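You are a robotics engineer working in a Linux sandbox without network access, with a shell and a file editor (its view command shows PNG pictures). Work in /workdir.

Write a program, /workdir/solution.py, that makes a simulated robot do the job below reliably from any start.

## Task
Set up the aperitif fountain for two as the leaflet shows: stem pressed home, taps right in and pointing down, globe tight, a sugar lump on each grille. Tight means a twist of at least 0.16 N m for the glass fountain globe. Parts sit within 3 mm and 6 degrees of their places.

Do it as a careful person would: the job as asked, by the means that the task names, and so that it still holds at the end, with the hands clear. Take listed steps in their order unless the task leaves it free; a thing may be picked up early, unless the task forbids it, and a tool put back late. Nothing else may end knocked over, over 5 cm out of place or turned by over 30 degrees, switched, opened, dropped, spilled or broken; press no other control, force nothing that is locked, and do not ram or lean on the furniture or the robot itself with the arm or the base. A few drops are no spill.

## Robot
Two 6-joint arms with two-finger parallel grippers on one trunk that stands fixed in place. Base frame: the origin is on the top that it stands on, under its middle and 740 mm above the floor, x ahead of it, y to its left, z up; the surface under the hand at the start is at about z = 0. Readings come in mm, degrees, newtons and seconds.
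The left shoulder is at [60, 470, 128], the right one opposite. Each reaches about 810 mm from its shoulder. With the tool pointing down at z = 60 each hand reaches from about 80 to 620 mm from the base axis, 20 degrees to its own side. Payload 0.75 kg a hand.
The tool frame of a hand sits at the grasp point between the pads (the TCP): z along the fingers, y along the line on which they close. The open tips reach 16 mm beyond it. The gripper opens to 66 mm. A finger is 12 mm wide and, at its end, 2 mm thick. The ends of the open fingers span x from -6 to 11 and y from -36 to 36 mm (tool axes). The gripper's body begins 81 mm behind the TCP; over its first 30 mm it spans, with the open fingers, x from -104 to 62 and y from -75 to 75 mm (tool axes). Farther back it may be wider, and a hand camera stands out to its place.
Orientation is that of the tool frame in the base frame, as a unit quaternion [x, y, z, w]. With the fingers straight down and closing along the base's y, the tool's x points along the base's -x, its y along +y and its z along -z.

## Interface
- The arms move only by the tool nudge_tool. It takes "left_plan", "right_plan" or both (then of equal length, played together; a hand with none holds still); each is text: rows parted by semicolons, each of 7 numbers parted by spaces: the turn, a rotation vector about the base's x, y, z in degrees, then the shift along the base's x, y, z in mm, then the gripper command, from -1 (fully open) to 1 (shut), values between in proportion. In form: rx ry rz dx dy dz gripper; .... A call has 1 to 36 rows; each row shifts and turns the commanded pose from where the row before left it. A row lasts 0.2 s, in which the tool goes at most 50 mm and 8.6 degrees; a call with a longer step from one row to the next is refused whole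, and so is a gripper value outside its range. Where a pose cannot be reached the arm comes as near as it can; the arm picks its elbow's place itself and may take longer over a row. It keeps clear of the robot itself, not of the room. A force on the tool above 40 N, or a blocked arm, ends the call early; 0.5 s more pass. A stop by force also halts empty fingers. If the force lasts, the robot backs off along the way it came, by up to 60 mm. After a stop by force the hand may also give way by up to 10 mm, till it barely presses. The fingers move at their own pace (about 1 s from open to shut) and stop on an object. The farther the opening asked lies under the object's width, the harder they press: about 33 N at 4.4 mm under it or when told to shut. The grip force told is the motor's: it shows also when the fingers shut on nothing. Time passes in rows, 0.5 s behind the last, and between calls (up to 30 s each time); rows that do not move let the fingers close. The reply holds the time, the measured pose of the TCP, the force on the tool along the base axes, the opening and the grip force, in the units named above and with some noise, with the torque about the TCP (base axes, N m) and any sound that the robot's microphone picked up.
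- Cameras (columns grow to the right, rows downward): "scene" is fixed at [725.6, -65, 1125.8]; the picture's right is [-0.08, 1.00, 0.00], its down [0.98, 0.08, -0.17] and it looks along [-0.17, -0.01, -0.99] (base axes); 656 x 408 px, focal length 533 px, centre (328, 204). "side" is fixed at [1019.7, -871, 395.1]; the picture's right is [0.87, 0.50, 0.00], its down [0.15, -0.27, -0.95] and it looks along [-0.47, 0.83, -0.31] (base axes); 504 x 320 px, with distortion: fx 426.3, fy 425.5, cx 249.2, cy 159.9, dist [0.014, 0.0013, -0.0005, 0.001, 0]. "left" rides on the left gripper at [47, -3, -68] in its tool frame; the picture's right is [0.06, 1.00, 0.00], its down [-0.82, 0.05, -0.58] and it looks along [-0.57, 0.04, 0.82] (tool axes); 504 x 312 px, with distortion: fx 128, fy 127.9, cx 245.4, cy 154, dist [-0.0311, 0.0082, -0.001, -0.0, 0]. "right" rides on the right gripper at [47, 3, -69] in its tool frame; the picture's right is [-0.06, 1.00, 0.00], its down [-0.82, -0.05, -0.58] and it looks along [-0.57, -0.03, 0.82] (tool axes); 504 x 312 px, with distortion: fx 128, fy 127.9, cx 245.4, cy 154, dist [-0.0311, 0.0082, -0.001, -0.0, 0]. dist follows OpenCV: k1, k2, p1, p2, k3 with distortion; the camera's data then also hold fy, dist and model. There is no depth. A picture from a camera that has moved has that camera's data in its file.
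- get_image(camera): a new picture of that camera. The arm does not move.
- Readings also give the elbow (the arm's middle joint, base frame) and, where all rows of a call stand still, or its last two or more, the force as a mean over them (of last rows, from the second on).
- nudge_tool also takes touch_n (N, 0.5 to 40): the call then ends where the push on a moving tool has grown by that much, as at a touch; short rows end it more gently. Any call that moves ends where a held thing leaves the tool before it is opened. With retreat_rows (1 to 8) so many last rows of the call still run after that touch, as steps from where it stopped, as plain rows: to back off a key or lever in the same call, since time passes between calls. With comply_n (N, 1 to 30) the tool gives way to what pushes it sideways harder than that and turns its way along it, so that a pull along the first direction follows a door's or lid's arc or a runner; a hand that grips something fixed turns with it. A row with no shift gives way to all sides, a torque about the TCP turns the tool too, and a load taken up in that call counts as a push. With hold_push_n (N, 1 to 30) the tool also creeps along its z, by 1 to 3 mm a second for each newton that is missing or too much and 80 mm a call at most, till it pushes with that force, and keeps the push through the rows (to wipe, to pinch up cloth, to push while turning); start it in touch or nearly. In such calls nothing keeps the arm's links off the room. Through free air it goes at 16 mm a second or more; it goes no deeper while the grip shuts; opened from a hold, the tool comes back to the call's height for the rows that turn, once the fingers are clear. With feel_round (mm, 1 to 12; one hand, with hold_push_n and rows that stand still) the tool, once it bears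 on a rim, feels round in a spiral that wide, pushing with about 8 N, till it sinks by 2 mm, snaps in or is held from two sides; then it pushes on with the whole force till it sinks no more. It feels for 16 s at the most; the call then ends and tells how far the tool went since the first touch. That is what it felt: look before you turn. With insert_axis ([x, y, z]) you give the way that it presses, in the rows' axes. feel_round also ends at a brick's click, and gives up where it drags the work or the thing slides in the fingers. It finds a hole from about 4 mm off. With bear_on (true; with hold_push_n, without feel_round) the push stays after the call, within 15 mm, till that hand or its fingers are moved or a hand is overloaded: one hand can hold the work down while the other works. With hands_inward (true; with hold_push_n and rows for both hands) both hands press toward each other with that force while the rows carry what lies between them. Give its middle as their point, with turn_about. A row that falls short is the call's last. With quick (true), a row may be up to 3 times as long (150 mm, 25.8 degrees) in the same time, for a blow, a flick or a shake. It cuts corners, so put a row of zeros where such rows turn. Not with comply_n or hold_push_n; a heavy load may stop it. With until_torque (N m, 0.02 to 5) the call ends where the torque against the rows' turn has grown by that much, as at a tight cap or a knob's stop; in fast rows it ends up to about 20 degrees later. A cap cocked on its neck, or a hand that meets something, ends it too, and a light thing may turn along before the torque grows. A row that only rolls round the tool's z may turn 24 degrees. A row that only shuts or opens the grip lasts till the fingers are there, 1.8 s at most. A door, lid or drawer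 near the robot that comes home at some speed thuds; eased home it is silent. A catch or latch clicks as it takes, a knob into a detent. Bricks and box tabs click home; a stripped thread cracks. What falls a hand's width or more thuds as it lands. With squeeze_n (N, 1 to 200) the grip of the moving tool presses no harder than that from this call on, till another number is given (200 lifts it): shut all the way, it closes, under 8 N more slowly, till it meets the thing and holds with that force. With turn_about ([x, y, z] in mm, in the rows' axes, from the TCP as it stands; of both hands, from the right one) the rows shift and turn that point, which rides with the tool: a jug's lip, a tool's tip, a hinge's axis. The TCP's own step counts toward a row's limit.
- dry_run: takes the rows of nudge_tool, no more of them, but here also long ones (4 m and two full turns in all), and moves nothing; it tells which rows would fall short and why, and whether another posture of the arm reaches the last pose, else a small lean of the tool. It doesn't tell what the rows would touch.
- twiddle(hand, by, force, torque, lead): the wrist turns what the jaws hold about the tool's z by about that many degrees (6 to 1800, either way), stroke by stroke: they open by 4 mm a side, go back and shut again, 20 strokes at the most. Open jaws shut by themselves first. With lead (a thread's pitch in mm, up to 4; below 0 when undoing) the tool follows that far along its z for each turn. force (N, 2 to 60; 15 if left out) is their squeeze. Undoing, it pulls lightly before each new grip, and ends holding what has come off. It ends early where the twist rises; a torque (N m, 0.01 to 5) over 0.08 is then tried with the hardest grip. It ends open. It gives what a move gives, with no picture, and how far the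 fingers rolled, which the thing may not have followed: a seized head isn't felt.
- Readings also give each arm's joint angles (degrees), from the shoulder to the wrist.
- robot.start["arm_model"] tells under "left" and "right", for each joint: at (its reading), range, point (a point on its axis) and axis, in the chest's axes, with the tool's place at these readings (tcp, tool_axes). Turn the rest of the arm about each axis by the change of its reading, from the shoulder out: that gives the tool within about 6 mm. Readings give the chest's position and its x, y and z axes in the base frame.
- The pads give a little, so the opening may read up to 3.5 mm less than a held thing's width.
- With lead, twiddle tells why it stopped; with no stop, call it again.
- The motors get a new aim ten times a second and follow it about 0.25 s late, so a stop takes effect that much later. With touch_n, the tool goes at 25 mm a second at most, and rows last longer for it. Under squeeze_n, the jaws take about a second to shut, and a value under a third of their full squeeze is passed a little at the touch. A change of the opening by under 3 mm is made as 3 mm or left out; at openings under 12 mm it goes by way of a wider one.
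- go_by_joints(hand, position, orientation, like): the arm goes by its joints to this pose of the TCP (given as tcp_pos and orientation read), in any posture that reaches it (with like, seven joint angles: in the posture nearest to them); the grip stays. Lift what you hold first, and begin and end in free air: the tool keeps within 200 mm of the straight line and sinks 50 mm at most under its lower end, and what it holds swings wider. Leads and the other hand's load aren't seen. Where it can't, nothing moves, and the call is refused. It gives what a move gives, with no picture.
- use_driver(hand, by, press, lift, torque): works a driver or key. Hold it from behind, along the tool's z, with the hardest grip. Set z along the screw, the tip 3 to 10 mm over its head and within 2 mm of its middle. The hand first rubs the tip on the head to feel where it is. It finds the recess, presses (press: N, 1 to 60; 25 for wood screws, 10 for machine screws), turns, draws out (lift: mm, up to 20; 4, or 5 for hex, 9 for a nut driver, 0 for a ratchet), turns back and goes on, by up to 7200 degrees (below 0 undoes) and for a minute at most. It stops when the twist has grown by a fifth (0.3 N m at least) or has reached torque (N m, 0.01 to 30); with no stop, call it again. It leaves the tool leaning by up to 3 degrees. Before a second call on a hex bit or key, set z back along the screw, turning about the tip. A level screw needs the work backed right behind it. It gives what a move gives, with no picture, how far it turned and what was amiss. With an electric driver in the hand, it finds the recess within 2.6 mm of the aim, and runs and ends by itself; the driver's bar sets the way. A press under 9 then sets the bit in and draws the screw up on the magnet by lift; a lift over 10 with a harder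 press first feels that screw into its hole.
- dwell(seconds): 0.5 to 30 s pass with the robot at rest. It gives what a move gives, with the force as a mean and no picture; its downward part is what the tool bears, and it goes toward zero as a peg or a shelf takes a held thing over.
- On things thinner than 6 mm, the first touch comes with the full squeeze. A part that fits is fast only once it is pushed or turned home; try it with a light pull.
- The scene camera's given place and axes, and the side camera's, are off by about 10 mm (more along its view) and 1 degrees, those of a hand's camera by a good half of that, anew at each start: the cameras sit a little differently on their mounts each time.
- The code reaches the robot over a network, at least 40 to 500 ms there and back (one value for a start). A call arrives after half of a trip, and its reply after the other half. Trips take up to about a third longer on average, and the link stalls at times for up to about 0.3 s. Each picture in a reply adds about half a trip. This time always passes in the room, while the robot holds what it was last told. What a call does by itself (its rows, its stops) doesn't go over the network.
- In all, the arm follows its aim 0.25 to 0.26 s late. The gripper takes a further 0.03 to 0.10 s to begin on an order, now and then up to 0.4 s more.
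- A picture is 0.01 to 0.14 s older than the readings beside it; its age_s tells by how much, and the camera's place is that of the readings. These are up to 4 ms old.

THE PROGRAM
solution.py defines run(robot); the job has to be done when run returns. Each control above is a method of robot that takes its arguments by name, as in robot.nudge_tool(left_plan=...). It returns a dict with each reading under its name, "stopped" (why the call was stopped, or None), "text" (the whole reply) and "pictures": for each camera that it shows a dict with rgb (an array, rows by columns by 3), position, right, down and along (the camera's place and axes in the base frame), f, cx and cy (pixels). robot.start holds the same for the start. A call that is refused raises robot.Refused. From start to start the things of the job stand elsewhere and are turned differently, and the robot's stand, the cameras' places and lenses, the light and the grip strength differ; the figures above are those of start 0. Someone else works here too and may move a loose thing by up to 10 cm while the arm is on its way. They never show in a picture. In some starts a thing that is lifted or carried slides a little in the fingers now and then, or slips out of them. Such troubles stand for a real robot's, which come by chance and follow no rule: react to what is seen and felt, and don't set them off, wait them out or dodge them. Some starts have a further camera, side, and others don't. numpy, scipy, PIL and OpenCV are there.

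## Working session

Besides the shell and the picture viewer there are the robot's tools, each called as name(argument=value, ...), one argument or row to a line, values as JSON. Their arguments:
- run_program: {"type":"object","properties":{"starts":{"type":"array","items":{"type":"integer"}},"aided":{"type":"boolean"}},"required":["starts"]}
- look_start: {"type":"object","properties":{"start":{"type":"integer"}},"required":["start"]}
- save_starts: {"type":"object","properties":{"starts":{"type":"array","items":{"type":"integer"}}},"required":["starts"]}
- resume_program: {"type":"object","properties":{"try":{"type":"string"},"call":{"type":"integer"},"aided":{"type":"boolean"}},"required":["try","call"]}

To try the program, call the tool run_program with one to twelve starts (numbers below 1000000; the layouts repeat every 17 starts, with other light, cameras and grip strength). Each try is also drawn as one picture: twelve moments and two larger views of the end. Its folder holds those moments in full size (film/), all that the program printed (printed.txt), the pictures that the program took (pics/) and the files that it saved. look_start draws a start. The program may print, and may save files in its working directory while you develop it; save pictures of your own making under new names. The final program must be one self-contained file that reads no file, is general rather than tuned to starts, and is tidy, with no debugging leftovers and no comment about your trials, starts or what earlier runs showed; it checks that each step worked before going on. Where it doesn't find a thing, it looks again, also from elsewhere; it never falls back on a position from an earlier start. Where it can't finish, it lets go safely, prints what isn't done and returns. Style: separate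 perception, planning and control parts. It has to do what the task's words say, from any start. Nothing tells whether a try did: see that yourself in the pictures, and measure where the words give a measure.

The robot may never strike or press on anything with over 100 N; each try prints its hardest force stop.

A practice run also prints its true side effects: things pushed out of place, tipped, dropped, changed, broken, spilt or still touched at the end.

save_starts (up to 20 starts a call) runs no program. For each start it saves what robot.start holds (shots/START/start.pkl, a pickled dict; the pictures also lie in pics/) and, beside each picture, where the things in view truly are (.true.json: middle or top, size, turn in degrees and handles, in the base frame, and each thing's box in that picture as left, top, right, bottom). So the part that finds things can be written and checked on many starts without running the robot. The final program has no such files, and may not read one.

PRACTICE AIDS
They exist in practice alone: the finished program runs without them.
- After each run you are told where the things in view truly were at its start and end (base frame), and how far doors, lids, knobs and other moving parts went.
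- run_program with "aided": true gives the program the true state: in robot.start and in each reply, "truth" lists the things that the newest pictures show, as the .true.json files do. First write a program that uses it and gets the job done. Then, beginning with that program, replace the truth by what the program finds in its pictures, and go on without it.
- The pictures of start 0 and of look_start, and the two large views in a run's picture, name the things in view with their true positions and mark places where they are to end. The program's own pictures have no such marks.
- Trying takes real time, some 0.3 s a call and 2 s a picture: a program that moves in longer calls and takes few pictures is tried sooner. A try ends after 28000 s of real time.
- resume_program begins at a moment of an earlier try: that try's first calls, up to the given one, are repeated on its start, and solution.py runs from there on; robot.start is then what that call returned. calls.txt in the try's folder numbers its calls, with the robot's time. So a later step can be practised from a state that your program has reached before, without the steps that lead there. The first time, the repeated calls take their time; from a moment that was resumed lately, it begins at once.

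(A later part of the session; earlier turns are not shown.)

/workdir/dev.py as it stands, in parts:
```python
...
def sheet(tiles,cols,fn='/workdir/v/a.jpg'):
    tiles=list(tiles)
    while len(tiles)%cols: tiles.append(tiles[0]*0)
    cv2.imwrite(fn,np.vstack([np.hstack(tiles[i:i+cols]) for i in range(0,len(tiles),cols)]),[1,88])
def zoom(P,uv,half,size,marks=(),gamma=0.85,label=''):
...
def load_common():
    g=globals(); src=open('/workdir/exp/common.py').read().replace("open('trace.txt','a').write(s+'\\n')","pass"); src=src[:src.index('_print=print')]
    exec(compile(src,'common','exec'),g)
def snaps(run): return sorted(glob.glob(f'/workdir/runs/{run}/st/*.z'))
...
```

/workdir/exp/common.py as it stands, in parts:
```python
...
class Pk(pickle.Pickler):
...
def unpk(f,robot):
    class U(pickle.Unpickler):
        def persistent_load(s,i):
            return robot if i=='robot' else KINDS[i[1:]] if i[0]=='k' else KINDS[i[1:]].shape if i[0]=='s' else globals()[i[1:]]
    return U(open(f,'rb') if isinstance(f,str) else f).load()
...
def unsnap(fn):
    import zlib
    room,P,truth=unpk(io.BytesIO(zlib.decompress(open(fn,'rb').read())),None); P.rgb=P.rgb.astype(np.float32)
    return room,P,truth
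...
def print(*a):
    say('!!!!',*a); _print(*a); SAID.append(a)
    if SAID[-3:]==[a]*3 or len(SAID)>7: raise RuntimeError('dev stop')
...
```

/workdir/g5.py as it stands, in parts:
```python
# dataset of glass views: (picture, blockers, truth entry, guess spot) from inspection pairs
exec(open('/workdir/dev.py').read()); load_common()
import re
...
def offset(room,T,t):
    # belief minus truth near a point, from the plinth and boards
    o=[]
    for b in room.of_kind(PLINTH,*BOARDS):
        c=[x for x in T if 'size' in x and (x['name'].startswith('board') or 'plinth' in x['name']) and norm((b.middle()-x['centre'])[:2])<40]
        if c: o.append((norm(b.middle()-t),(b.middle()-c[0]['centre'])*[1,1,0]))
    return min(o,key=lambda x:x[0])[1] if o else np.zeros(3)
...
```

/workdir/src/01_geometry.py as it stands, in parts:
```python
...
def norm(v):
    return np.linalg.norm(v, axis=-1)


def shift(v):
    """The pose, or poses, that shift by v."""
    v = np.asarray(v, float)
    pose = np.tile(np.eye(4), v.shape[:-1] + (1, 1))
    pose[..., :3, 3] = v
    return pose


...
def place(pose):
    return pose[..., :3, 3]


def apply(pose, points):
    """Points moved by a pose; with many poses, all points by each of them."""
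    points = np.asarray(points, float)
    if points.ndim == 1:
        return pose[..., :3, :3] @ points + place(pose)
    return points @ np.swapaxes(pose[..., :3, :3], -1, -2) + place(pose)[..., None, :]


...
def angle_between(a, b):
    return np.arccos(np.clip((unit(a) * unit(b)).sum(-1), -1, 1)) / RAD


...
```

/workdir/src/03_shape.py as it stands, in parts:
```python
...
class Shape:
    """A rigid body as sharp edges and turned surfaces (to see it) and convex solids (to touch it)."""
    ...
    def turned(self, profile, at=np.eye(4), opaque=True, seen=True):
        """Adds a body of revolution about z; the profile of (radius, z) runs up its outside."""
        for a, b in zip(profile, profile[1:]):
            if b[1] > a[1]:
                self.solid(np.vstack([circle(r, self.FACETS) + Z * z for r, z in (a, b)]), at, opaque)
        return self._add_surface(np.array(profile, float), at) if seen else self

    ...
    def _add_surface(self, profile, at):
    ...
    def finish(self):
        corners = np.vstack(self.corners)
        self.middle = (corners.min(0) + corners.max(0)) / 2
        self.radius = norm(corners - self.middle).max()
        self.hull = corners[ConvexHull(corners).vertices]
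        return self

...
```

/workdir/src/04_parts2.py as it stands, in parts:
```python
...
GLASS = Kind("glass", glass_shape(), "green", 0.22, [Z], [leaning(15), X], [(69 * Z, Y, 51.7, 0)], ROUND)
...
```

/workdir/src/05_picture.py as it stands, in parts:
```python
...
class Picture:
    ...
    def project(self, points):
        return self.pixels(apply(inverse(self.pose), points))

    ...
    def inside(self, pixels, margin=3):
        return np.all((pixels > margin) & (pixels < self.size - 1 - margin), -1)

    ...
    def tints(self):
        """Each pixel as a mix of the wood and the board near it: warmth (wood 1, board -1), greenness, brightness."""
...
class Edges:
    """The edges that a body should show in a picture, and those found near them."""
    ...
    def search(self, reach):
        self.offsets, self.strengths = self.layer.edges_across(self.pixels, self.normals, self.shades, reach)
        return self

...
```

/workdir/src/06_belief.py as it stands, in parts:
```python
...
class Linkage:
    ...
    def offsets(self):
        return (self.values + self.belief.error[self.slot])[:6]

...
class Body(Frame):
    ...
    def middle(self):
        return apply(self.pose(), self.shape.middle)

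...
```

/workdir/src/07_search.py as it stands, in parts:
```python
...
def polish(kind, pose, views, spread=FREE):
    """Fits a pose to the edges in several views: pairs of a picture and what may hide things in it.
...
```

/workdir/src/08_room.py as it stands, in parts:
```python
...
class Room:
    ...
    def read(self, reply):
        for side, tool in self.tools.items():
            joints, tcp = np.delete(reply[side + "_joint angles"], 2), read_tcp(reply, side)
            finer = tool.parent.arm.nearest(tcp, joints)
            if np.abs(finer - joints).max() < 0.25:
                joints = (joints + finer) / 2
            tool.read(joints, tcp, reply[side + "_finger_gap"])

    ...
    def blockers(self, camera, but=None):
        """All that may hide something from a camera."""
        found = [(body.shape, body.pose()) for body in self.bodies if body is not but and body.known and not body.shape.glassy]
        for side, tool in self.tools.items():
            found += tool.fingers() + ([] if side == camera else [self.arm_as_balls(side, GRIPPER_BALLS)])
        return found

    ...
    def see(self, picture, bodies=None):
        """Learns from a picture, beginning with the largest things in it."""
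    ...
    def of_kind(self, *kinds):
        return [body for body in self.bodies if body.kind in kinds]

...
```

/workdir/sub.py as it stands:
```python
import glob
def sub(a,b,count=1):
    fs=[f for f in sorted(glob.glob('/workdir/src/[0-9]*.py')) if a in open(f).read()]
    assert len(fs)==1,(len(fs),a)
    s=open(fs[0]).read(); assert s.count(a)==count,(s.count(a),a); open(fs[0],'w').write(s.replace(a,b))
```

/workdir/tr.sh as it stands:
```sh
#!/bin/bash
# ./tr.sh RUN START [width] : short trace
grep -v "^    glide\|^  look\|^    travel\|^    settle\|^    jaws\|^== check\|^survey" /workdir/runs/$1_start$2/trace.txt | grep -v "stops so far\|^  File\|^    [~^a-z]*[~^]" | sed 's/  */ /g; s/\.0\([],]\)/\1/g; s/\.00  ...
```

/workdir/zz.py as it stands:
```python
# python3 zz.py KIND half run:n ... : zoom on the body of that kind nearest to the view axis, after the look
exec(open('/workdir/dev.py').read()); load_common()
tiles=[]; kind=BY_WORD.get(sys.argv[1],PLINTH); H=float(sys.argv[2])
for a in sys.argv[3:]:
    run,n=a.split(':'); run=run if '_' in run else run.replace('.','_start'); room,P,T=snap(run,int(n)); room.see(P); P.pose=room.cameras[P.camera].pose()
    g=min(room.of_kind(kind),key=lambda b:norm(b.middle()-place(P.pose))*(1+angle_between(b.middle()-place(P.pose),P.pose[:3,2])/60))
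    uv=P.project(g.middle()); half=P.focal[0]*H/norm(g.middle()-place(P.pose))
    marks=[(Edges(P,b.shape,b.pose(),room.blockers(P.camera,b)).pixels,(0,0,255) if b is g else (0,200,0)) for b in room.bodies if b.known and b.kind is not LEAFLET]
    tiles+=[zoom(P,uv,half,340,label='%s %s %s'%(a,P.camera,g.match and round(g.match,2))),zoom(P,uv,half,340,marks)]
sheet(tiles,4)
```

View /workdir/v/a.jpg

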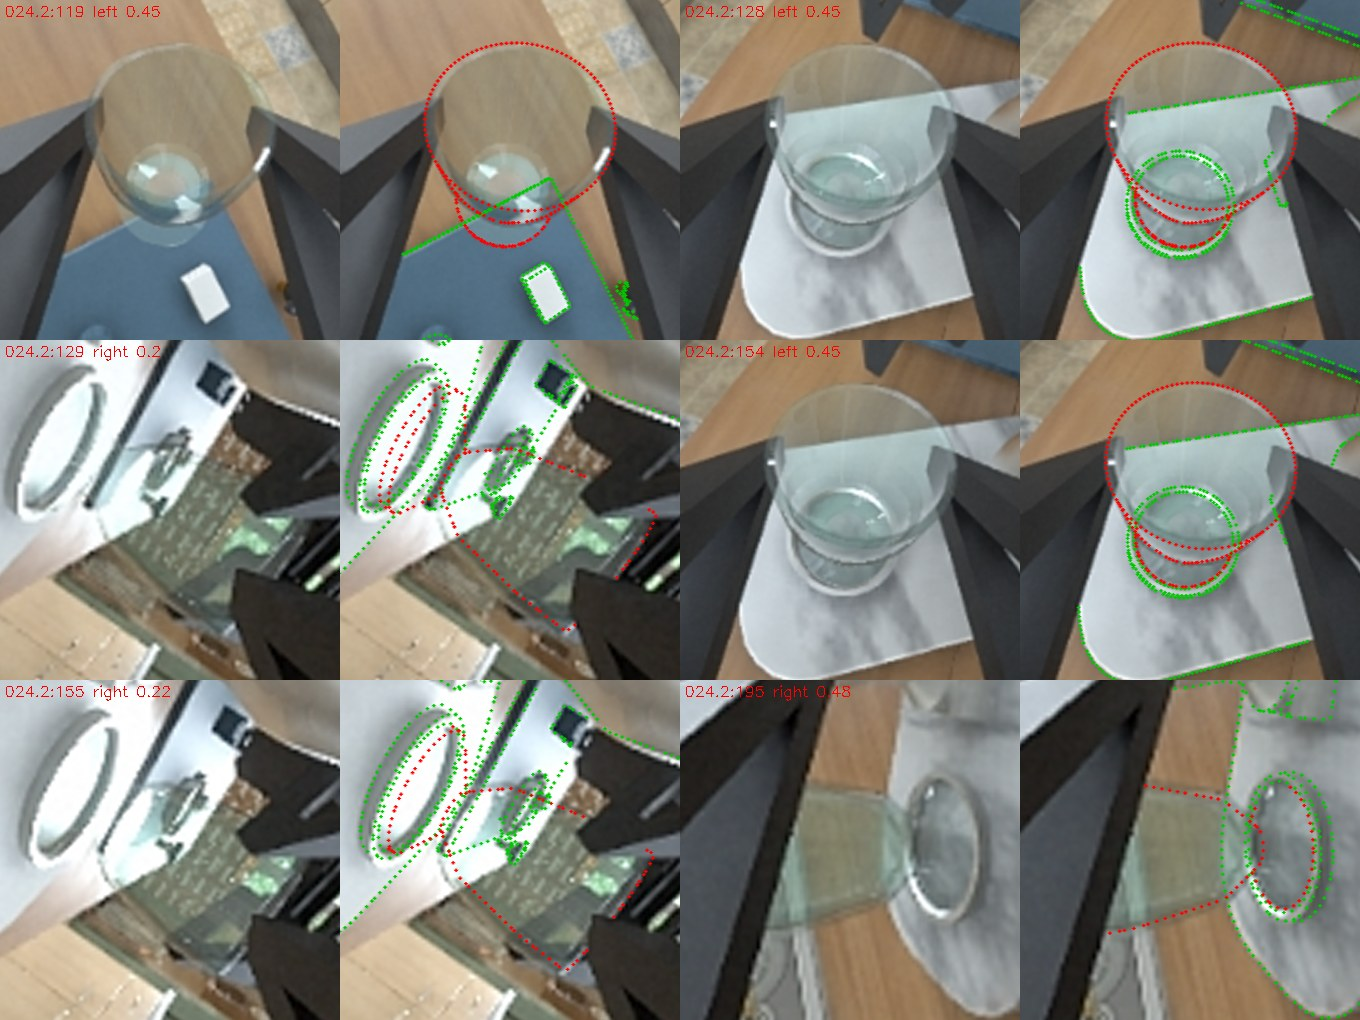

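```bash
cd /workdir && export OMP_NUM_THREADS=1 && cat > h1.py <<'EOF'
# dataset of single views of upright glasses with truth -> v/gl1.pkl
exec(open('/workdir/g5.py').read().split("if __name__")[0])
D=[]; rs=np.random.default_rng(0)
for run in sys.argv[1:]:
    fs=[f for f in snaps(run) if 'scene' not in f]; cnt={}
    for f in rs.permutation(fs)[:110]:
        room,P,T=unsnap(f)
        if not T: continue
        gs=[t for t in T if t['name'].endswith(' glass') and t['tilt']<=2]
        P.pose=room.cameras[P.camera].pose(); use=[]
        for t in gs:
            g=min(room.of_kind(GLASS),key=lambda b:norm(b.middle()-t['centre']))
            d=norm(g.middle()-place(P.pose)); held=g.parent is room.tools[P.camera]
            key=(tuple(np.round(np.array(t['centre'])/15)),P.camera,tuple(np.round(place(P.pose)/25)))
            if norm(g.middle()-t['centre'])<18 and d<190 and P.inside(P.project(g.middle()),50) and cnt.get(key,0)<1: use.append((g,t,held)); cnt[key]=1
        if not use: continue
        room.see(P,[b for b in room.bodies if b.kind is not GLASS]); P.pose=room.cameras[P.camera].pose()
        for g,t,held in use:
            Q=copy.copy(P); Q.rgb=P.rgb.astype(np.uint8)
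            c=np.array(t['centre']); D.append((run,int(f.split('/')[-1][:4]),c+offset(room,T,c),t['tilt'],held,g.pose(),Q,room.blockers(P.camera,g)))
Pk(open('v/gl1.pkl','wb')).dump(D); print(len(D),sum(d[4] for d in D))
EOF
time python3 h1.py 024_start1 024_start2 024_start3 024_start5 023_start0 023_start12
cat > h2.py <<'EOF'
exec(open('/workdir/dev.py').read()); load_common()
D=unpk('v/gl1.pkl',None); tiles=[]
for d in [d for d in D if d[4]][::3][:6]+[d for d in D if not d[4]][::9][:6]:
    run,n,t,tilt,held,pose,P,b=d; P.rgb=P.rgb.astype(np.float32)
    uv=P.project(t); half=P.focal[0]*58/norm(t-place(P.pose))
    Q=copy.copy(P); Q.rgb=np.repeat(np.clip(100+P.tints[1]*3500,0,255)[...,None],3,2)
    tiles+=[zoom(P,uv,half,260,label=f'{run} {n}'),zoom(Q,uv,half,260,gamma=1)]
sheet(tiles,6)
EOF
python3 h2.py
```

```text
Traceback (most recent call last):
  File "/workdir/h1.py", line 12, in <module>
    g=min(room.of_kind(GLASS),key=lambda b:norm(b.middle()-t['centre']))
ValueError: min() iterable argument is empty

real	0m0.781s
user	0m0.720s
sys	0m0.052s
Traceback (most recent call last):
  File "/workdir/h2.py", line 2, in <module>
    D=unpk('v/gl1.pkl',None); tiles=[]
  File "common", line 42, in unpk
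FileNotFoundError: [Errno 2] No such file or directory: 'v/gl1.pkl'
```

View /workdir/v/a.jpg

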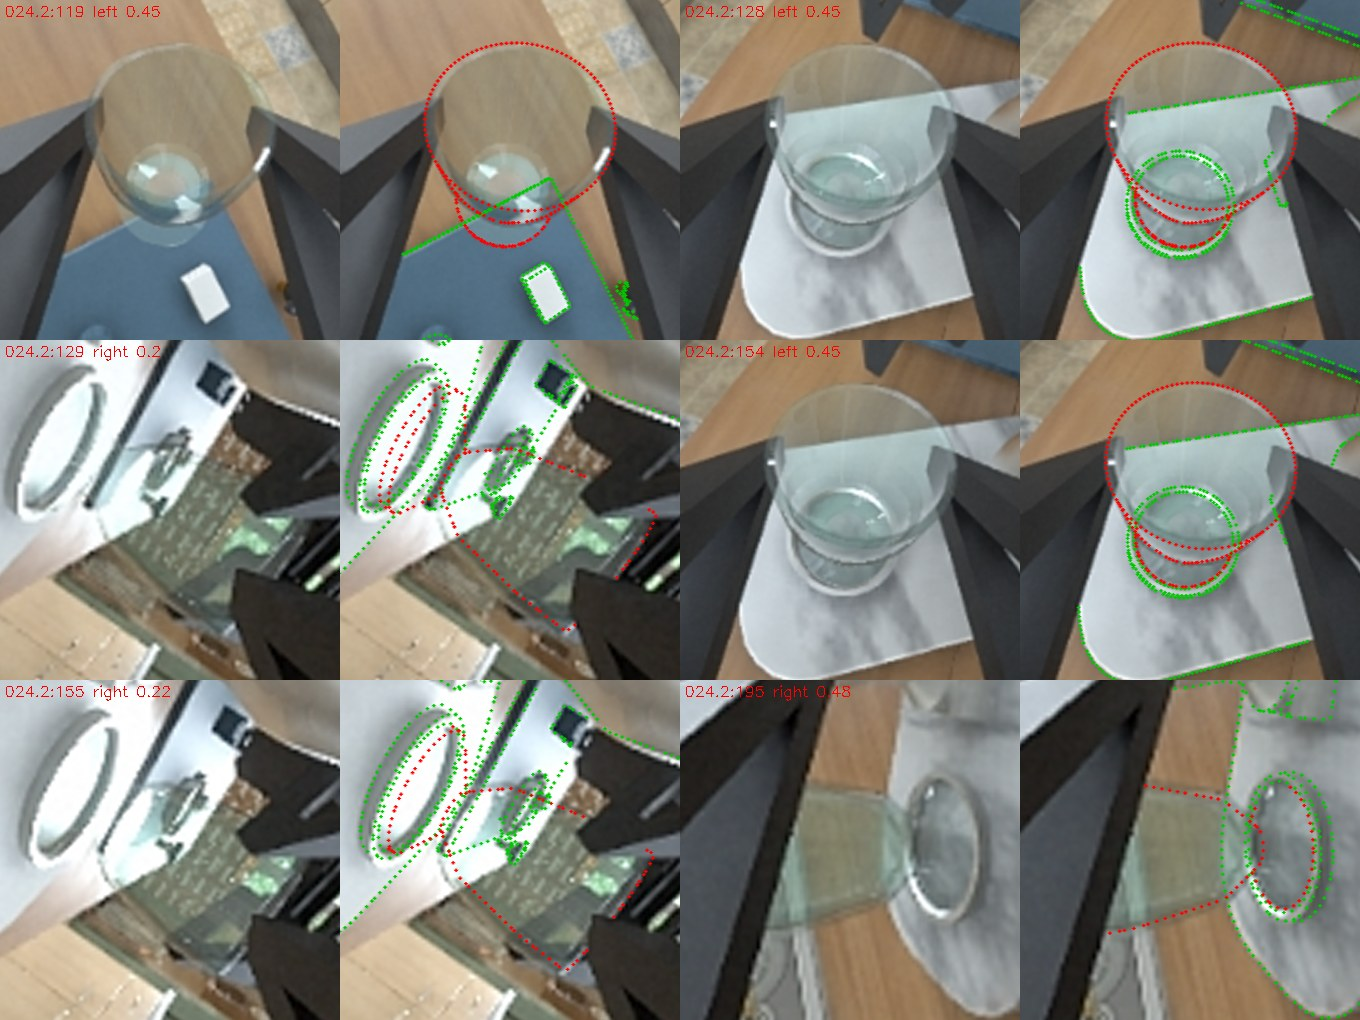

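```bash
cd /workdir && export OMP_NUM_THREADS=1 && sed -i 's/if not T: continue/if not T or not room.of_kind(GLASS): continue/' h1.py && python3 h1.py 024_start1 024_start2 024_start3 024_start5 023_start0 023_start12 && python3 h2.py && echo ok
```

```text
133 29
ok
```

View /workdir/v/a.jpg

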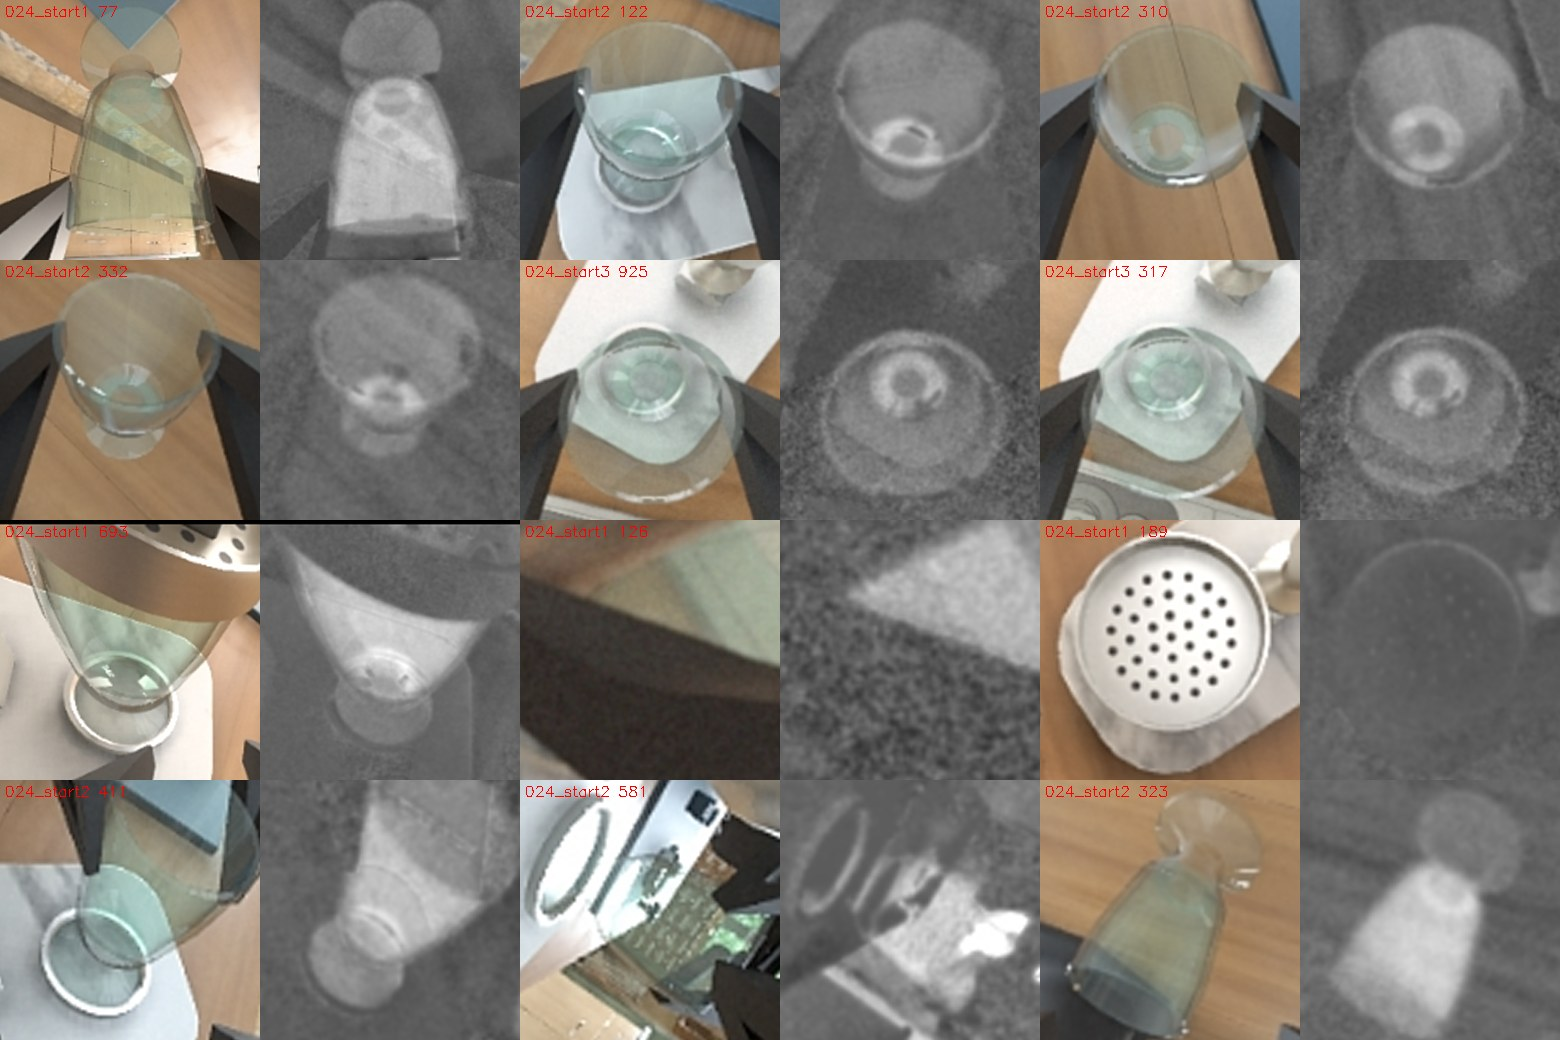

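```bash
cd /workdir && export OMP_NUM_THREADS=1 && python3 - <<'EOF'
from sub import sub
sub('''        shown = np.where(blunt, facing''','''        shown = np.where(blunt | self.glassy, facing''')
sub('''The outward direction is zero for an edge that is not on the contour; a blunt edge shows only there.''','''The outward direction is zero for an edge that is not on a contour; blunt and glassy edges show only there.''')
sub('''    def turned(self, profile, at=np.eye(4), opaque=True, seen=True):''','''    def turned(self, profile, at=np.eye(4), opaque=True):''')
sub('''        return self._add_surface(np.array(profile, float), at) if seen else self
''','''        return self if self.glassy else self.surface(profile, at)
''')
sub('''self._add_surface(np.array([(outer, low), (outer, high), (inner, high)]), np.eye(4))''','''self.surface([(outer, low), (outer, high), (inner, high)])''')
sub('''    def _add_surface(self, profile, at):
''','''    def surface(self, profile, at=np.eye(4)):
        """Adds the looks alone of a body of revolution."""
''')
sub('''    outside = [(0, 0), (24, 0), (24, 4), (9.4, 14.8), (20.3, 30), (25.8, 61), (25.9, 82), (0, 82)]
    tinted = [(0, 0), (24, 0), (24, 4), (8, 15.5), (18, 30.5), (23.2, 61), (24.4, 82), (0, 82)]
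    return Shape(1.5, shade=1, glassy=True).turned(outside, opaque=False, seen=False).turned(tinted)
''','''    """Its tint changes at the edge of the foot, in the middle of the bowl's wall, and at both edges of the brim."""
    shape = Shape(1.5, shade=1, glassy=True)
    shape.turned([(0, 0), (24, 0), (24, 4), (9.4, 14.8), (20.3, 30), (25.8, 61), (25.9, 82), (0, 82)], opaque=False)
    shape.surface([(0, 0), (24, 0), (24, 4), (8, 15.5)]).surface([(8, 15.5), (18, 30.5), (23.2, 61), (24.4, 82)])
    return shape.surface([(25.9, 81.9), (25.9, 82), (23.5, 82), (23.5, 81.9)])
''')
EOF
cat > h3.py <<'EOF'
exec(open('/workdir/dev.py').read()); load_common()
D=unpk('v/gl1.pkl',None)
for d in D:
    P=d[6]; P.rgb=P.rgb.astype(np.float32); P.greenery; P.standout
    for k in ('tints',): P.__dict__.pop(k)
    P.rgb=P.rgb[:1]
def model(foot,bowl,ro,ri):
    shape = Shape(1.5, shade=1, glassy=True).turned([(0, 0), (24, 0), (24, 4), (9.4, 14.8), (20.3, 30), (25.8, 61), (25.9, 82), (0, 82)], opaque=False)
    GLASS.shape=shape.surface(foot).surface(bowl).surface([(ro, 81.9), (ro, 82), (ri, 82), (ri, 81.9)]).finish()
def test(stats=True):
    rows=[];F=[]
    for run,n,t,tilt,held,pose,P,b in D:
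        if tilt>1: continue
        p0=shift(t-41*Z); p,m,_=polish(GLASS,p0,[(P,b)],np.array([3,3,.05,.3,.3,1.]))
        E=Edges(P,GLASS.shape,p,b)
        if m<0.25 or E.count<40: continue
        E.search(3); s=E.strengths[:,0]; r=E.offsets[:,0]*norm(apply(p,E.local)-place(P.pose))/P.focal[0]
        rows+=[(held,l[2],norm(l[:2]),rr,ss) for l,rr,ss in zip(E.local,r,s)]
        q,m2,_=polish(GLASS,p,[(P,b)],np.array([3,3,3,4,4,1.])); view=angle_between(t-place(P.pose),-Z)
        F.append([held,view,*(apply(q,41*Z)-apply(p,41*Z)),angle_between(q[:3,2],Z),m,m2,norm(place(q)[:2]-place(p)[:2])])
    R=np.array(rows); F=np.array(F)
    for h in (1,0) if stats else ():
      for lo,hi,rl,rh in ((-1,.1,0,99),(.1,4.1,0,99),(4.1,15,0,99),(15,22,0,99),(22,31,0,99),(31,45,0,99),(45,61.1,0,99),(61.1,72,0,99),(72,81.8,0,99),(81.99,83,0,24.6),(81.99,83,24.6,99)):
        k=(R[:,0]==h)&(R[:,1]>lo)&(R[:,1]<=hi)&(R[:,2]>rl)&(R[:,2]<rh)
        if k.sum()>20: print('held',h,'z',lo,hi,rl,'n',k.sum(),'res',np.quantile(R[k&(R[:,4]>4),3],[.25,.5,.75]),'strength',np.quantile(R[k,4],[.25,.5,.75]).round(0))
    for h in (1,0):
        k=F[:,0]==h; print('held',h,'n',k.sum(),'dz',np.quantile(F[k,4],[0,.1,.5,.9,1]),'tilt',np.quantile(F[k,5],[.5,.9,1]),'foot',np.quantile(F[k,8],[.5,.9,1]),'match',np.quantile(F[k,7],[0,.1,.5]))
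    return F
if __name__=='__main__':
    test()
EOF
python3 h3.py
```

```text
held 1 z -1 0.1 0 n 373 res [-0.3   0.    0.27] strength [11. 16. 19.]
held 1 z 0.1 4.1 0 n 847 res [-0.68 -0.07  0.38] strength [ 6. 11. 17.]
held 1 z 4.1 15 0 n 49 res [-0.76 -0.43  0.05] strength [0. 3. 8.]
held 1 z 15 22 0 n 49 res [0.09 1.15 1.47] strength [0. 2. 7.]
held 1 z 22 31 0 n 159 res [-0.96 -0.31  0.79] strength [ 0.  9. 15.]
held 1 z 31 45 0 n 124 res [-0.63 -0.32  0.17] strength [ 7. 14. 18.]
held 1 z 45 61.1 0 n 217 res [-0.91 -0.23  0.32] strength [13. 17. 22.]
held 1 z 61.1 72 0 n 114 res [-0.24  0.13  0.82] strength [13. 19. 25.]
held 1 z 72 81.8 0 n 131 res [0.32 1.43 1.68] strength [11. 15. 22.]
held 1 z 81.99 83 0 n 456 res [-0.02  0.22  0.97] strength [ 0.  6. 13.]
held 1 z 81.99 83 24.6 n 1322 res [-0.23  0.04  0.42] strength [ 8. 13. 17.]
held 0 z -1 0.1 0 n 1166 res [-0.44  0.1   0.7 ] strength [ 4.  7. 10.]
held 0 z 0.1 4.1 0 n 1763 res [-0.44  0.19  0.8 ] strength [0. 5. 9.]
held 0 z 4.1 15 0 n 249 res [-1.81 -0.37  0.34] strength [ 0.  5. 12.]
held 0 z 15 22 0 n 290 res [-1.91 -0.13  1.26] strength [ 0.  7. 13.]
held 0 z 22 31 0 n 913 res [-1.9  -0.53  0.44] strength [11. 17. 23.]
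held 0 z 31 45 0 n 821 res [-0.59 -0.06  0.53] strength [17. 22. 28.]
held 0 z 45 61.1 0 n 1011 res [-0.51  0.13  0.67] strength [16. 22. 28.]
held 0 z 61.1 72 0 n 586 res [-0.52 -0.01  0.52] strength [15. 22. 29.]
held 0 z 72 81.8 0 n 550 res [-0.15  0.5   1.39] strength [ 8. 15. 23.]
held 0 z 81.99 83 0 n 1665 res [-0.54 -0.05  0.54] strength [ 0. 10. 18.]
held 0 z 81.99 83 24.6 n 2731 res [-0.45  0.06  0.47] strength [ 8. 14. 19.]
held 1 n 18 dz [-0.95 -0.51  0.12  1.5   2.17] tilt [0.81 1.97 2.63] foot [0.66 1.55 2.1 ] match [0.29 0.33 0.41]
held 0 n 81 dz [-3.57 -2.    0.    1.68 13.2 ] tilt [1.05 4.32 6.47] foot [ 1.41  4.93 10.33] match [0.26 0.29 0.41]
```

```bash
cd /workdir && ./tr.sh 024 3 150 | sed -n '7,28p'; echo; ./tr.sh 024 5 190 | grep -v "measured\|pressed" | sed -n '5,40p' | cut -c1-230
```

```text
 fit 31 glass True 0.38 [493, 183, 49] 4 0 est [495.98 174.13 49.91] 2.27 1.22
choose stem left cost 2.04 width 44 tilt 60 xup 0.87
lifted 41 stem [ 0. -0. 1.7 11.5 -0.2 0. ] 0.53 [405, 313, 49] 100 78 est [408.63 303.96 48.84] 99.68 78.39
 measured 51 [447, 36, 126] -13 0 est [451.3 29.86 127.46] -12.47 0.12
 pressed 59 left -0.40 push 3 
inside 59 [ 0.61 1.47 10.6 0.39 -0.05 0.03]
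 # 67 ['heard: snap']
 pressed 67 left 5.03 push 20 snap
home 67 [ 1.99 0.19 0.03 -0.24 -0.64 -0.36] True
CONFIRMED 72 stem [ 0.01 -0.22 0.1 0.19 -0.02 0.15] [447, 36, 104] -13 0 est [451.85 30.26 105.01] -12.14 0.11 plinth [447, 36, 19] -12 0 est [451.98 
 fit 77 glass True 0.39 [493, 183, 49] 4 0 est [498.1 177.23 50.48] 1.54 0.51
 fit 82 glass True 0.34 [512, -185, 49] 60 0 est [ 514.56 -190.24 50.15] -3.12 0.18
 fit 82 globe True 0.75 [391, -180, 60] 124 0 est [ 395.51 -185.55 60.05] -1.64 0.16
 fit 82 tap True 0.53 [537, -297, 28] -90 1 est [ 540.04 -302.66 28.42] -90.10 2.49
choose glass left cost 0 width 51.70 tilt 20 xup 0.34
lifted 93 glass [ 0.8 0.1 -2.5 1. 2.2 0.1] 0.42 [491, 182, 91] 3 0 est [495.25 174.96 95.45] -103.78 2.02
 measured 102 [379, 50, 69] 110 0 est [384.12 45.09 71.34] -12.68 0.53
 pressed 108 left 2.16 push 1.50 
 measured 112 [377, 50, 67] 110 1 est [382.24 44.3 68.22] -12.11 0.26
 pressed 118 left 5.20 push 1.50 
 measured 122 [377, 49, 67] 110 1 est [382.34 44.09 68.54] -11.99 0.24
 pressed 128 left 5.54 push 1.50 

lifted 22 stem [ 0. 0.3 0.4 -0.4 -0.2 0.1] 0.49 [372, 321, 60] -123 95 est [368.82 324.11 60.87] -121.72 94.46
inside 38 [ 0.53 0.92 8.83 0.25 -0.2 0.05]
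 # 45 ['heard: snap']
home 45 [ 1.08 -1.21 -0.45 -0.12 -0.12 0.35] True
CONFIRMED 50 stem [-0.12 -0.19 -0.3 0.4 -0.04 0.16] [534, 84, 104] 16 0 est [533.72 88.2 104.58] 16.05 0.37 plinth [534, 84, 19] 16 0 est [533.69 88.94 19.08] 15.88 0.04
 fit 55 glass True 0.50 [356, -52, 45] 99 15 est [356.15 -49.24 46.55] -18.56 15.28
 fit 55 globe False 0.68 [278, -172, 44] 52 103 est [ 280.1 -169.6 45.58] -159.41 103.27
 fit 60 glass True 0.62 [610, 265, 49] -18 0 est [607.37 270.96 49.13] 1.80 0.68
 fit 60 grille True 0.54 [655, 358, 14] -77 18 est [654.23 363.6 12.67] 174.11 17.33
choose glass right cost 0 width 51.70 tilt 70.01 xup 0.94
lifted 70 glass [ 0.9 0.5 -0.6 -1.2 1. -0.1] 0.44 [357, -51, 89] 98 14 est [358.89 -49.65 90.84] 114.82 13.11
!!!! Trouble: the glass does not go in.
put down 245 [338, 15, 70] 102 16 est [342.15 18.7 48.06] -0.28 14.88
 fit 251 glass True 0.43 [352, 16, 41] 103 0 est [353.81 17.57 41.51] 1.87 4.37
choose glass right cost 0.02 width 51.70 tilt 39.93 xup -0.64
lifted 262 glass [ 0.5 0.3 -0.4 0.1 -0.2 -0. ] 0.06 [301, 24, 40] 87 62 est [352.28 18.41 89.75] 77.28 1.68
!!!! Trouble: the right arm met something on its way.
 fit 274 glass True 0.24 [302, 24, 40] 87 62 est [303.26 17.18 37.91] 82.16 88.77
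choose glass left cost 1.06 width 51.70 tilt 60.16 xup -0.87
lifted 283 glass [-0.4 -2.3 0.3 0. 0.3 -0.1] 0.48 [608, 265, 88] -18 1 est [606.51 268.8 89.95] 31.38 1.52
inside 308 [ 0.56 -0.36 0.25 -0.16 0.02 -0.18]
home 310 [ 1.08 -1.5 0.13 -0.75 0.24 0.05] False
CONFIRMED 315 glass [0.14 1.11 0.55 1.57 0.24 0.33] [602, 102, 61] -33 0 est [602.83 106.07 61.35] 16.21 1.41 plinth [534, 84, 19] 16 0 est [535.24 86.72 19.3 ] 15.88 0.19
choose glass None cost inf width None
 slow plan_detour 4s
!!!! Trouble: no hand can take the glass to its place.
 fit 325 glass True 0.31 [302, 24, 40] 87 62 est [300.79 26.65 42.06] -5.02 75.85
choose glass right cost 2.24 width 51.70 tilt 89.82 xup -1.00
!!!! Trouble: the glass is not where it was.
 fit 339 glass True 0.37 [302, 24, 40] 87 62 est [302.78 23.83 39.03] -154.88 96.07
choose glass None cost inf width None
!!!! Trouble: no hand can take the glass to its place.
 fit 348 glass True 0.30 [302, 24, 40] 87 62 est [300.15 25.62 42.09] -13.49 78.45
choose glass right cost 2.26 width 51.70 tilt 89.82 xup -1.00
!!!! Trouble: the glass is not where it was.
 fit 362 glass True 0.30 [302, 24, 40] 87 62 est [302.46 22.38 37.39] -115.67 94.76
```

```bash
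cd /workdir && ./tr.sh 024 1 200 | sed -n '/CONFIRMED.*lump/,$p' | head -90
```

```text
CONFIRMED 328 lump [ 0.46 1.01 -0.31 0.3 0.32 -1.38] [404, -102, 110] -164 0 est [396.18 -96.56 109.84] -164.27 0.39 plinth [471, -81, 19] -163 0 est [463.27 -74.61 19.22] -162.89 0.17
choose lump None cost inf width None
 slow plan_detour 12s
lifted 340 lump [0. 1.3 2.7 1.9 0.4 0.7] 0.75 [633, 359, 55] -133 0 est [625.62 366.5 55.37] 46.73 1.33
 pressed 351 left 4.71 push 1.50 
put down 354 [467, 326, 37] -44 1 est [460.27 332.45 12.72] 134.83 0.29
 fit 358 lump True 0.74 [467, 324, 14] -45 0 est [458.95 332.15 14.83] 135.49 1.17
 fit 358 tap True 0.40 [524, 248, 18] 93 15 est [515.7 256.01 18.27] 93.41 14.72
choose lump left cost 2.80 width 27 tilt 49.84 xup -0.76
lifted 368 lump [ 0.2 1.1 -0.2 -0.1 0.5 0.7] 0.77 [467, 325, 58] -45 0 est [458.25 332.68 58.73] 134.97 0.33
 measured 376 [537, -60, 120] 18 1 est [529.52 -54.84 120.09] -162.54 0.48
 pressed 380 left -0.58 push 0 
inside 380 [-0.07 -0.49 1.42 -0.17 -0.06 0.1 ]
 pressed 382 left 3.45 push 0 
home 382 [-0.24 0.63 -1.55 0.32 -0.16 0.37] False
CONFIRMED 387 lump [ 1.8 0.03 0.04 -0.91 0.02 0.16] [536, -60, 110] 18 0 est [528.23 -54.83 110.32] -162.48 1.08 plinth [471, -81, 19] -163 0 est [463.11 -74.78 19.21] -162.64 0.18
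 fit 392 tap True 0.41 [524, 248, 18] 93 15 est [516.05 255.93 18.41] 92.32 14.18
 fit 397 tap True 0.70 [545, -421, 18] -175 15 est [ 538.26 -414.51 17.14] -175.09 14.79
choose tap right cost 0.05 width 20 tilt 29.95 xup -0.50
lifted 406 tap [ 0.1 0.1 -0.3 -0.7 -0.2 0.3] 0.61 [544, -420, 59] -176 15 est [ 536.95 -414.81 59.84] -175.40 14.57
 measured 414 [409, -98, 160] -163 0 est [400.87 -93.32 159.7 ] -163.10 0.72
 pressed 422 left -0.21 push 3 
inside 422 [11.79 0.12 0.2 0.06 0.39 0.14]
 pressed 433 left 3.84 push 6 
home 433 [-1.16 -2.05 -1.69 -0.15 -0.39 0.26] False
CONFIRMED 438 tap [ 0.85 0.17 0.02 0.85 1.52 -0.85] [431, -90, 159] -165 2 est [422.55 -85.59 158.95] -164.43 1.68 plinth [471, -79, 19] -164 0 est [463.55 -73.84 19.26] -163.33 0.22
choose tap None cost inf width None
 slow plan_detour 31s
!!!! Trouble: no hand can take the tap to its place.
 fit 447 tap True 0.57 [524, 248, 18] 93 15 est [516.44 255.9 17.71] 92.69 14.82
choose tap None cost inf width None
 slow plan_detour 35s
!!!! Trouble: no hand can take the tap to its place.
 fit 455 tap True 0.57 [524, 248, 18] 93 15 est [516.38 255.49 17.91] 92.61 14.70
choose tap None cost inf width None
 slow plan_detour 11s
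lifted 464 tap [-0.2 0.9 -0.2 -2. -0.9 -1.6] 0.55 [524, 247, 58] 95 15 est [516. 254.69 58.78] 94.50 14.40
 pressed 474 left 4.79 push 1.50 
put down 477 [475, 326, 40] 90 16 est [468.32 333.41 17.55] 89.99 15.24
 fit 481 tap True 0.52 [475, 326, 18] 90 15 est [468.17 331.67 20.03] 89.66 15.59
choose tap left cost 2.72 width 11.30 tilt 45.83 xup 0.12
lifted 493 tap [-0.2 1. 0.6 -0.2 -0.1 -0.3] 0.63 [476, 328, 63] 91 15 est [469.14 334.94 63.24] 90.85 15.07
 measured 501 [532, -62, 160] 16 1 est [525.21 -56.7 159.04] 15.62 0.50
 pressed 511 left -0.55 push 0 
inside 511 [11.45 -0.49 -0.98 -0.08 -0.17 -0.15]
 pressed 523 left 5.69 push 6 
home 523 [ 0.69 0.42 -1.13 0.17 -0.36 0.29] False
CONFIRMED 528 tap [ 0.22 -0.59 0.09 0.51 1.68 0.21] [511, -67, 159] 16 2 est [503.93 -62.2 158.85] 16.73 1.80 plinth [471, -79, 19] -163 0 est [463.14 -73.82 19.28] -163.20 0.24
 fit 533 key True 0.55 [409, -442, 23] -176 0 est [ 402.22 -437.3 21.96] 5.04 0.99
 fit 538 key True 0.53 [588, 366, 23] -85 0 est [580.57 373.97 22.41] 90.86 0.54
choose key right cost 0.44 width 27.40 tilt 39.88 xup 0.64
lifted 547 key [-0.3 -0.3 0.3 1.5 0.7 -1.3] 0.54 [407, -442, 66] -175 0 est [ 399.61 -437.59 63.06] -172.68 1.37
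 measured 555 [403, -98, 196] -166 4 est [393.95 -93.88 194.65] -164.65 2.12
 pressed 566 left -0.93 push 1.50 
inside 566 [-0.5 -0.19 9.57 0.01 0.01 -0.03]
 pressed 577 left 3.32 push 12 
home 577 [-0.62 -1.56 -1.68 -0.53 -0.09 -0.14] False
CONFIRMED 582 key [ 0.01 -0.32 0.54 -0.24 0.22 0.05] [402, -97, 176] -165 2 est [394.26 -92.44 174.85] -165.31 1.87 plinth [471, -79, 19] -163 0 est [463.09 -73.65 19.28] -162.98 0.24
choose key left cost 2.84 width 27.40 tilt 59.58 xup -0.86
lifted 593 key [-1.2 1.2 2.4 0.7 -0.1 0.7] 0.41 [587, 367, 66] -85 2 est [582.68 375.17 66.49] 90.60 1.59
 measured 606 [536, -55, 198] -159 1 est [530.81 -55.12 196.19] 16.46 1.87
 pressed 616 left 1.05 push 3 
inside 616 [ 0.71 -0.66 11.55 -0.41 0.16 0.46]
 pressed 624 left 15.68 push 12 
home 624 [ 1.8 -0.13 10.68 -0.17 0.18 0.22] False
 # 626 ['heard: thud, thud']
 # 627 ['heard: thud, thud, thud, thud']
!!!! Trouble: the key does not sit right.
 fit 643 key False None [402, -97, 176] -165 2 est [ 377.48 -552.5 8.09] 18.21 90.02
 fit 654 key False None [402, -97, 176] -165 2 est [473.45 93.25 18.41] -29.34 72.56
 fit 660 key False None [402, -97, 176] -165 2 est [434.52 349.67 15.21] 69.99 113.34
 fit 667 key False None [402, -97, 176] -165 2 est [ 228.04 -324.05 7.99] 0 90.00
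 fit 674 key False None [402, -97, 176] -165 2 est [514.58 51.03 14.14] 66.79 31.16
 fit 679 key True 0.57 [402, -97, 176] -165 2 est [556.18 -10.97 16.92] 109.17 153.73
choose key None cost inf width None
 slow plan_detour 8s
!!!! Trouble: no hand can take the key to its place.
 fit 687 key True None [402, -97, 176] -165 2 est [563.66 -17.32 13.32] 131.65 146.62
choose key None cost inf width None
 slow plan_detour 8s
!!!! Trouble: no hand can take the key to its place.
 fit 695 key True 0.47 [402, -97, 176] -165 2 est [556.44 -5.1 15.28] 0.07 175.75
choose key None cost inf width None
 slow plan_detour 7s
!!!! Trouble: no hand can take the key to its place.
Traceback (most recent call last):
```

```bash
cd /workdir && sed -n '/put down 245/,/fit 274/p' runs/024_start5/trace.txt | sed 's/  */ /g; s/ sur .*//' | cut -c1-260; python3 zz.py glass 110 024.5:253 024.5:255 024.5:262 024.5:274
```

```text
put down 245 [338.0, 15.0, 70.0] 102.00 16 est [342.15 18.7 48.06] -0.28 14.88
 travel 246 r q [ -0. -20. 100. 0. 90. -0.] miss 
 look 247 scene board:0.72 board:0.75 plinth:0.72 stem:0.54 globe:0.59 tap:0.58 tap:0.57 glass:0.12 glass:0.42 (0.9s)
== checkpoint 247 next
 travel 248 l q [ 37. 7. 115. 66. 42. -70.] miss 
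 look 249 left board:0.55 plinth:0.64 stem:0.35 globe:0.52 (0.9s)
 travel 250 l q [ 18. 34. 85. 65. 86. -153.] miss 
 look 251 left board:0.49 plinth:0.67 stem:0.44 globe:0.44 (0.8s)
 fit 251 glass True 0.43 [352.0, 16.0, 41.0] 103.00 0 est [353.81 17.57 41.51] 1.87 4.37
choose glass right cost 0.02 width 51.70 tilt 39.93 xup -0.64
 travel 252 l q [ -0. -20. 100. -0. 90. 0.] miss 
 travel 253 r q [ 46. 27. 87. 46. 51. -88.] miss [-1.4 1.2 -0.2 0. -0. 0.1]
 look 254 right board:0.73 plinth:0.58 stem:0.59 glass:0.39 glass:0.52 (0.8s)
 glide 255 r miss [ 0.9 -0.5 -0.7 -0.5 0.2 0.1] push 0.00 F [-1.8 -2.4 -1.4] T [ 0.03 -0.07 -0.09] gap 66.00
 look 256 right board:0.67 plinth:0.54 stem:0.59 glass:0.40 glass:0.34 (0.7s)
 settle 258 r 0.8 [ 0.3 -0. 1.1 -0.3 0.5 0.5]
 glide 259 r miss [ 1.2 -0.1 -0.8 0.1 0. 0.2] push 0.00 F [-1. -1.6 -0.4] T [-0.05 0.06 0.08] gap 66.00
 settle 259 r 1.4 [ 1.2 -0.1 -0.8 0.1 0. 0.2]
 jaws 260 (0, 18) gap 51.30 grip 16.10
 glide 261 r miss [-0.6 1.4 2.1 0.3 0. 0.2] push 0.00 F [-0.6 0.1 -2.4] T [ 0.06 -0.06 -0.05] gap 46.60
 look 262 right board:0.74 plinth:0.54 stem:0.57 glass:0.06 glass:0.44 (0.8s)
lifted 262 glass [ 0.5 0.3 -0.4 0.1 -0.2 -0. ] 0.06 [301.0, 24.0, 40.0] 87.00 62 est [352.28 18.41 89.75] 77.28 1.68
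 # 263 ['stopped in row 1 (right hand): the held thing left the tool; the commanded pose is now the measured one']
!!!! Trouble: the right arm met something on its way.
== checkpoint 263 recover
 travel 267 r q [ 0. -20. 100. -0. 91. 0.] miss 
 look 268 scene board:0.75 board:0.73 plinth:0.71 stem:0.55 globe:0.58 tap:0.58 tap:0.59 glass:0.36 (0.8s)
== checkpoint 268 next
 look 269 scene board:0.75 board:0.72 plinth:0.71 stem:0.57 globe:0.58 tap:0.60 tap:0.59 glass:0.41 (1.0s)
 travel 270 l q [ 43. 5. 120. 70. 37. -161.] miss 
 look 271 left board:0.48 globe:0.50 (0.8s)
 travel 273 l q [ 61. -2. 112. 2. 33. 58.] miss 
 look 274 left board:0.50 board:0.49 plinth:0.47 stem:0.51 globe:0.20 (0.8s)
 fit 274 glass True 0.24 [302.0, 24.0, 40.0] 87.00 62 est [303.26 17.18 37.91] 82.16 88.77
```

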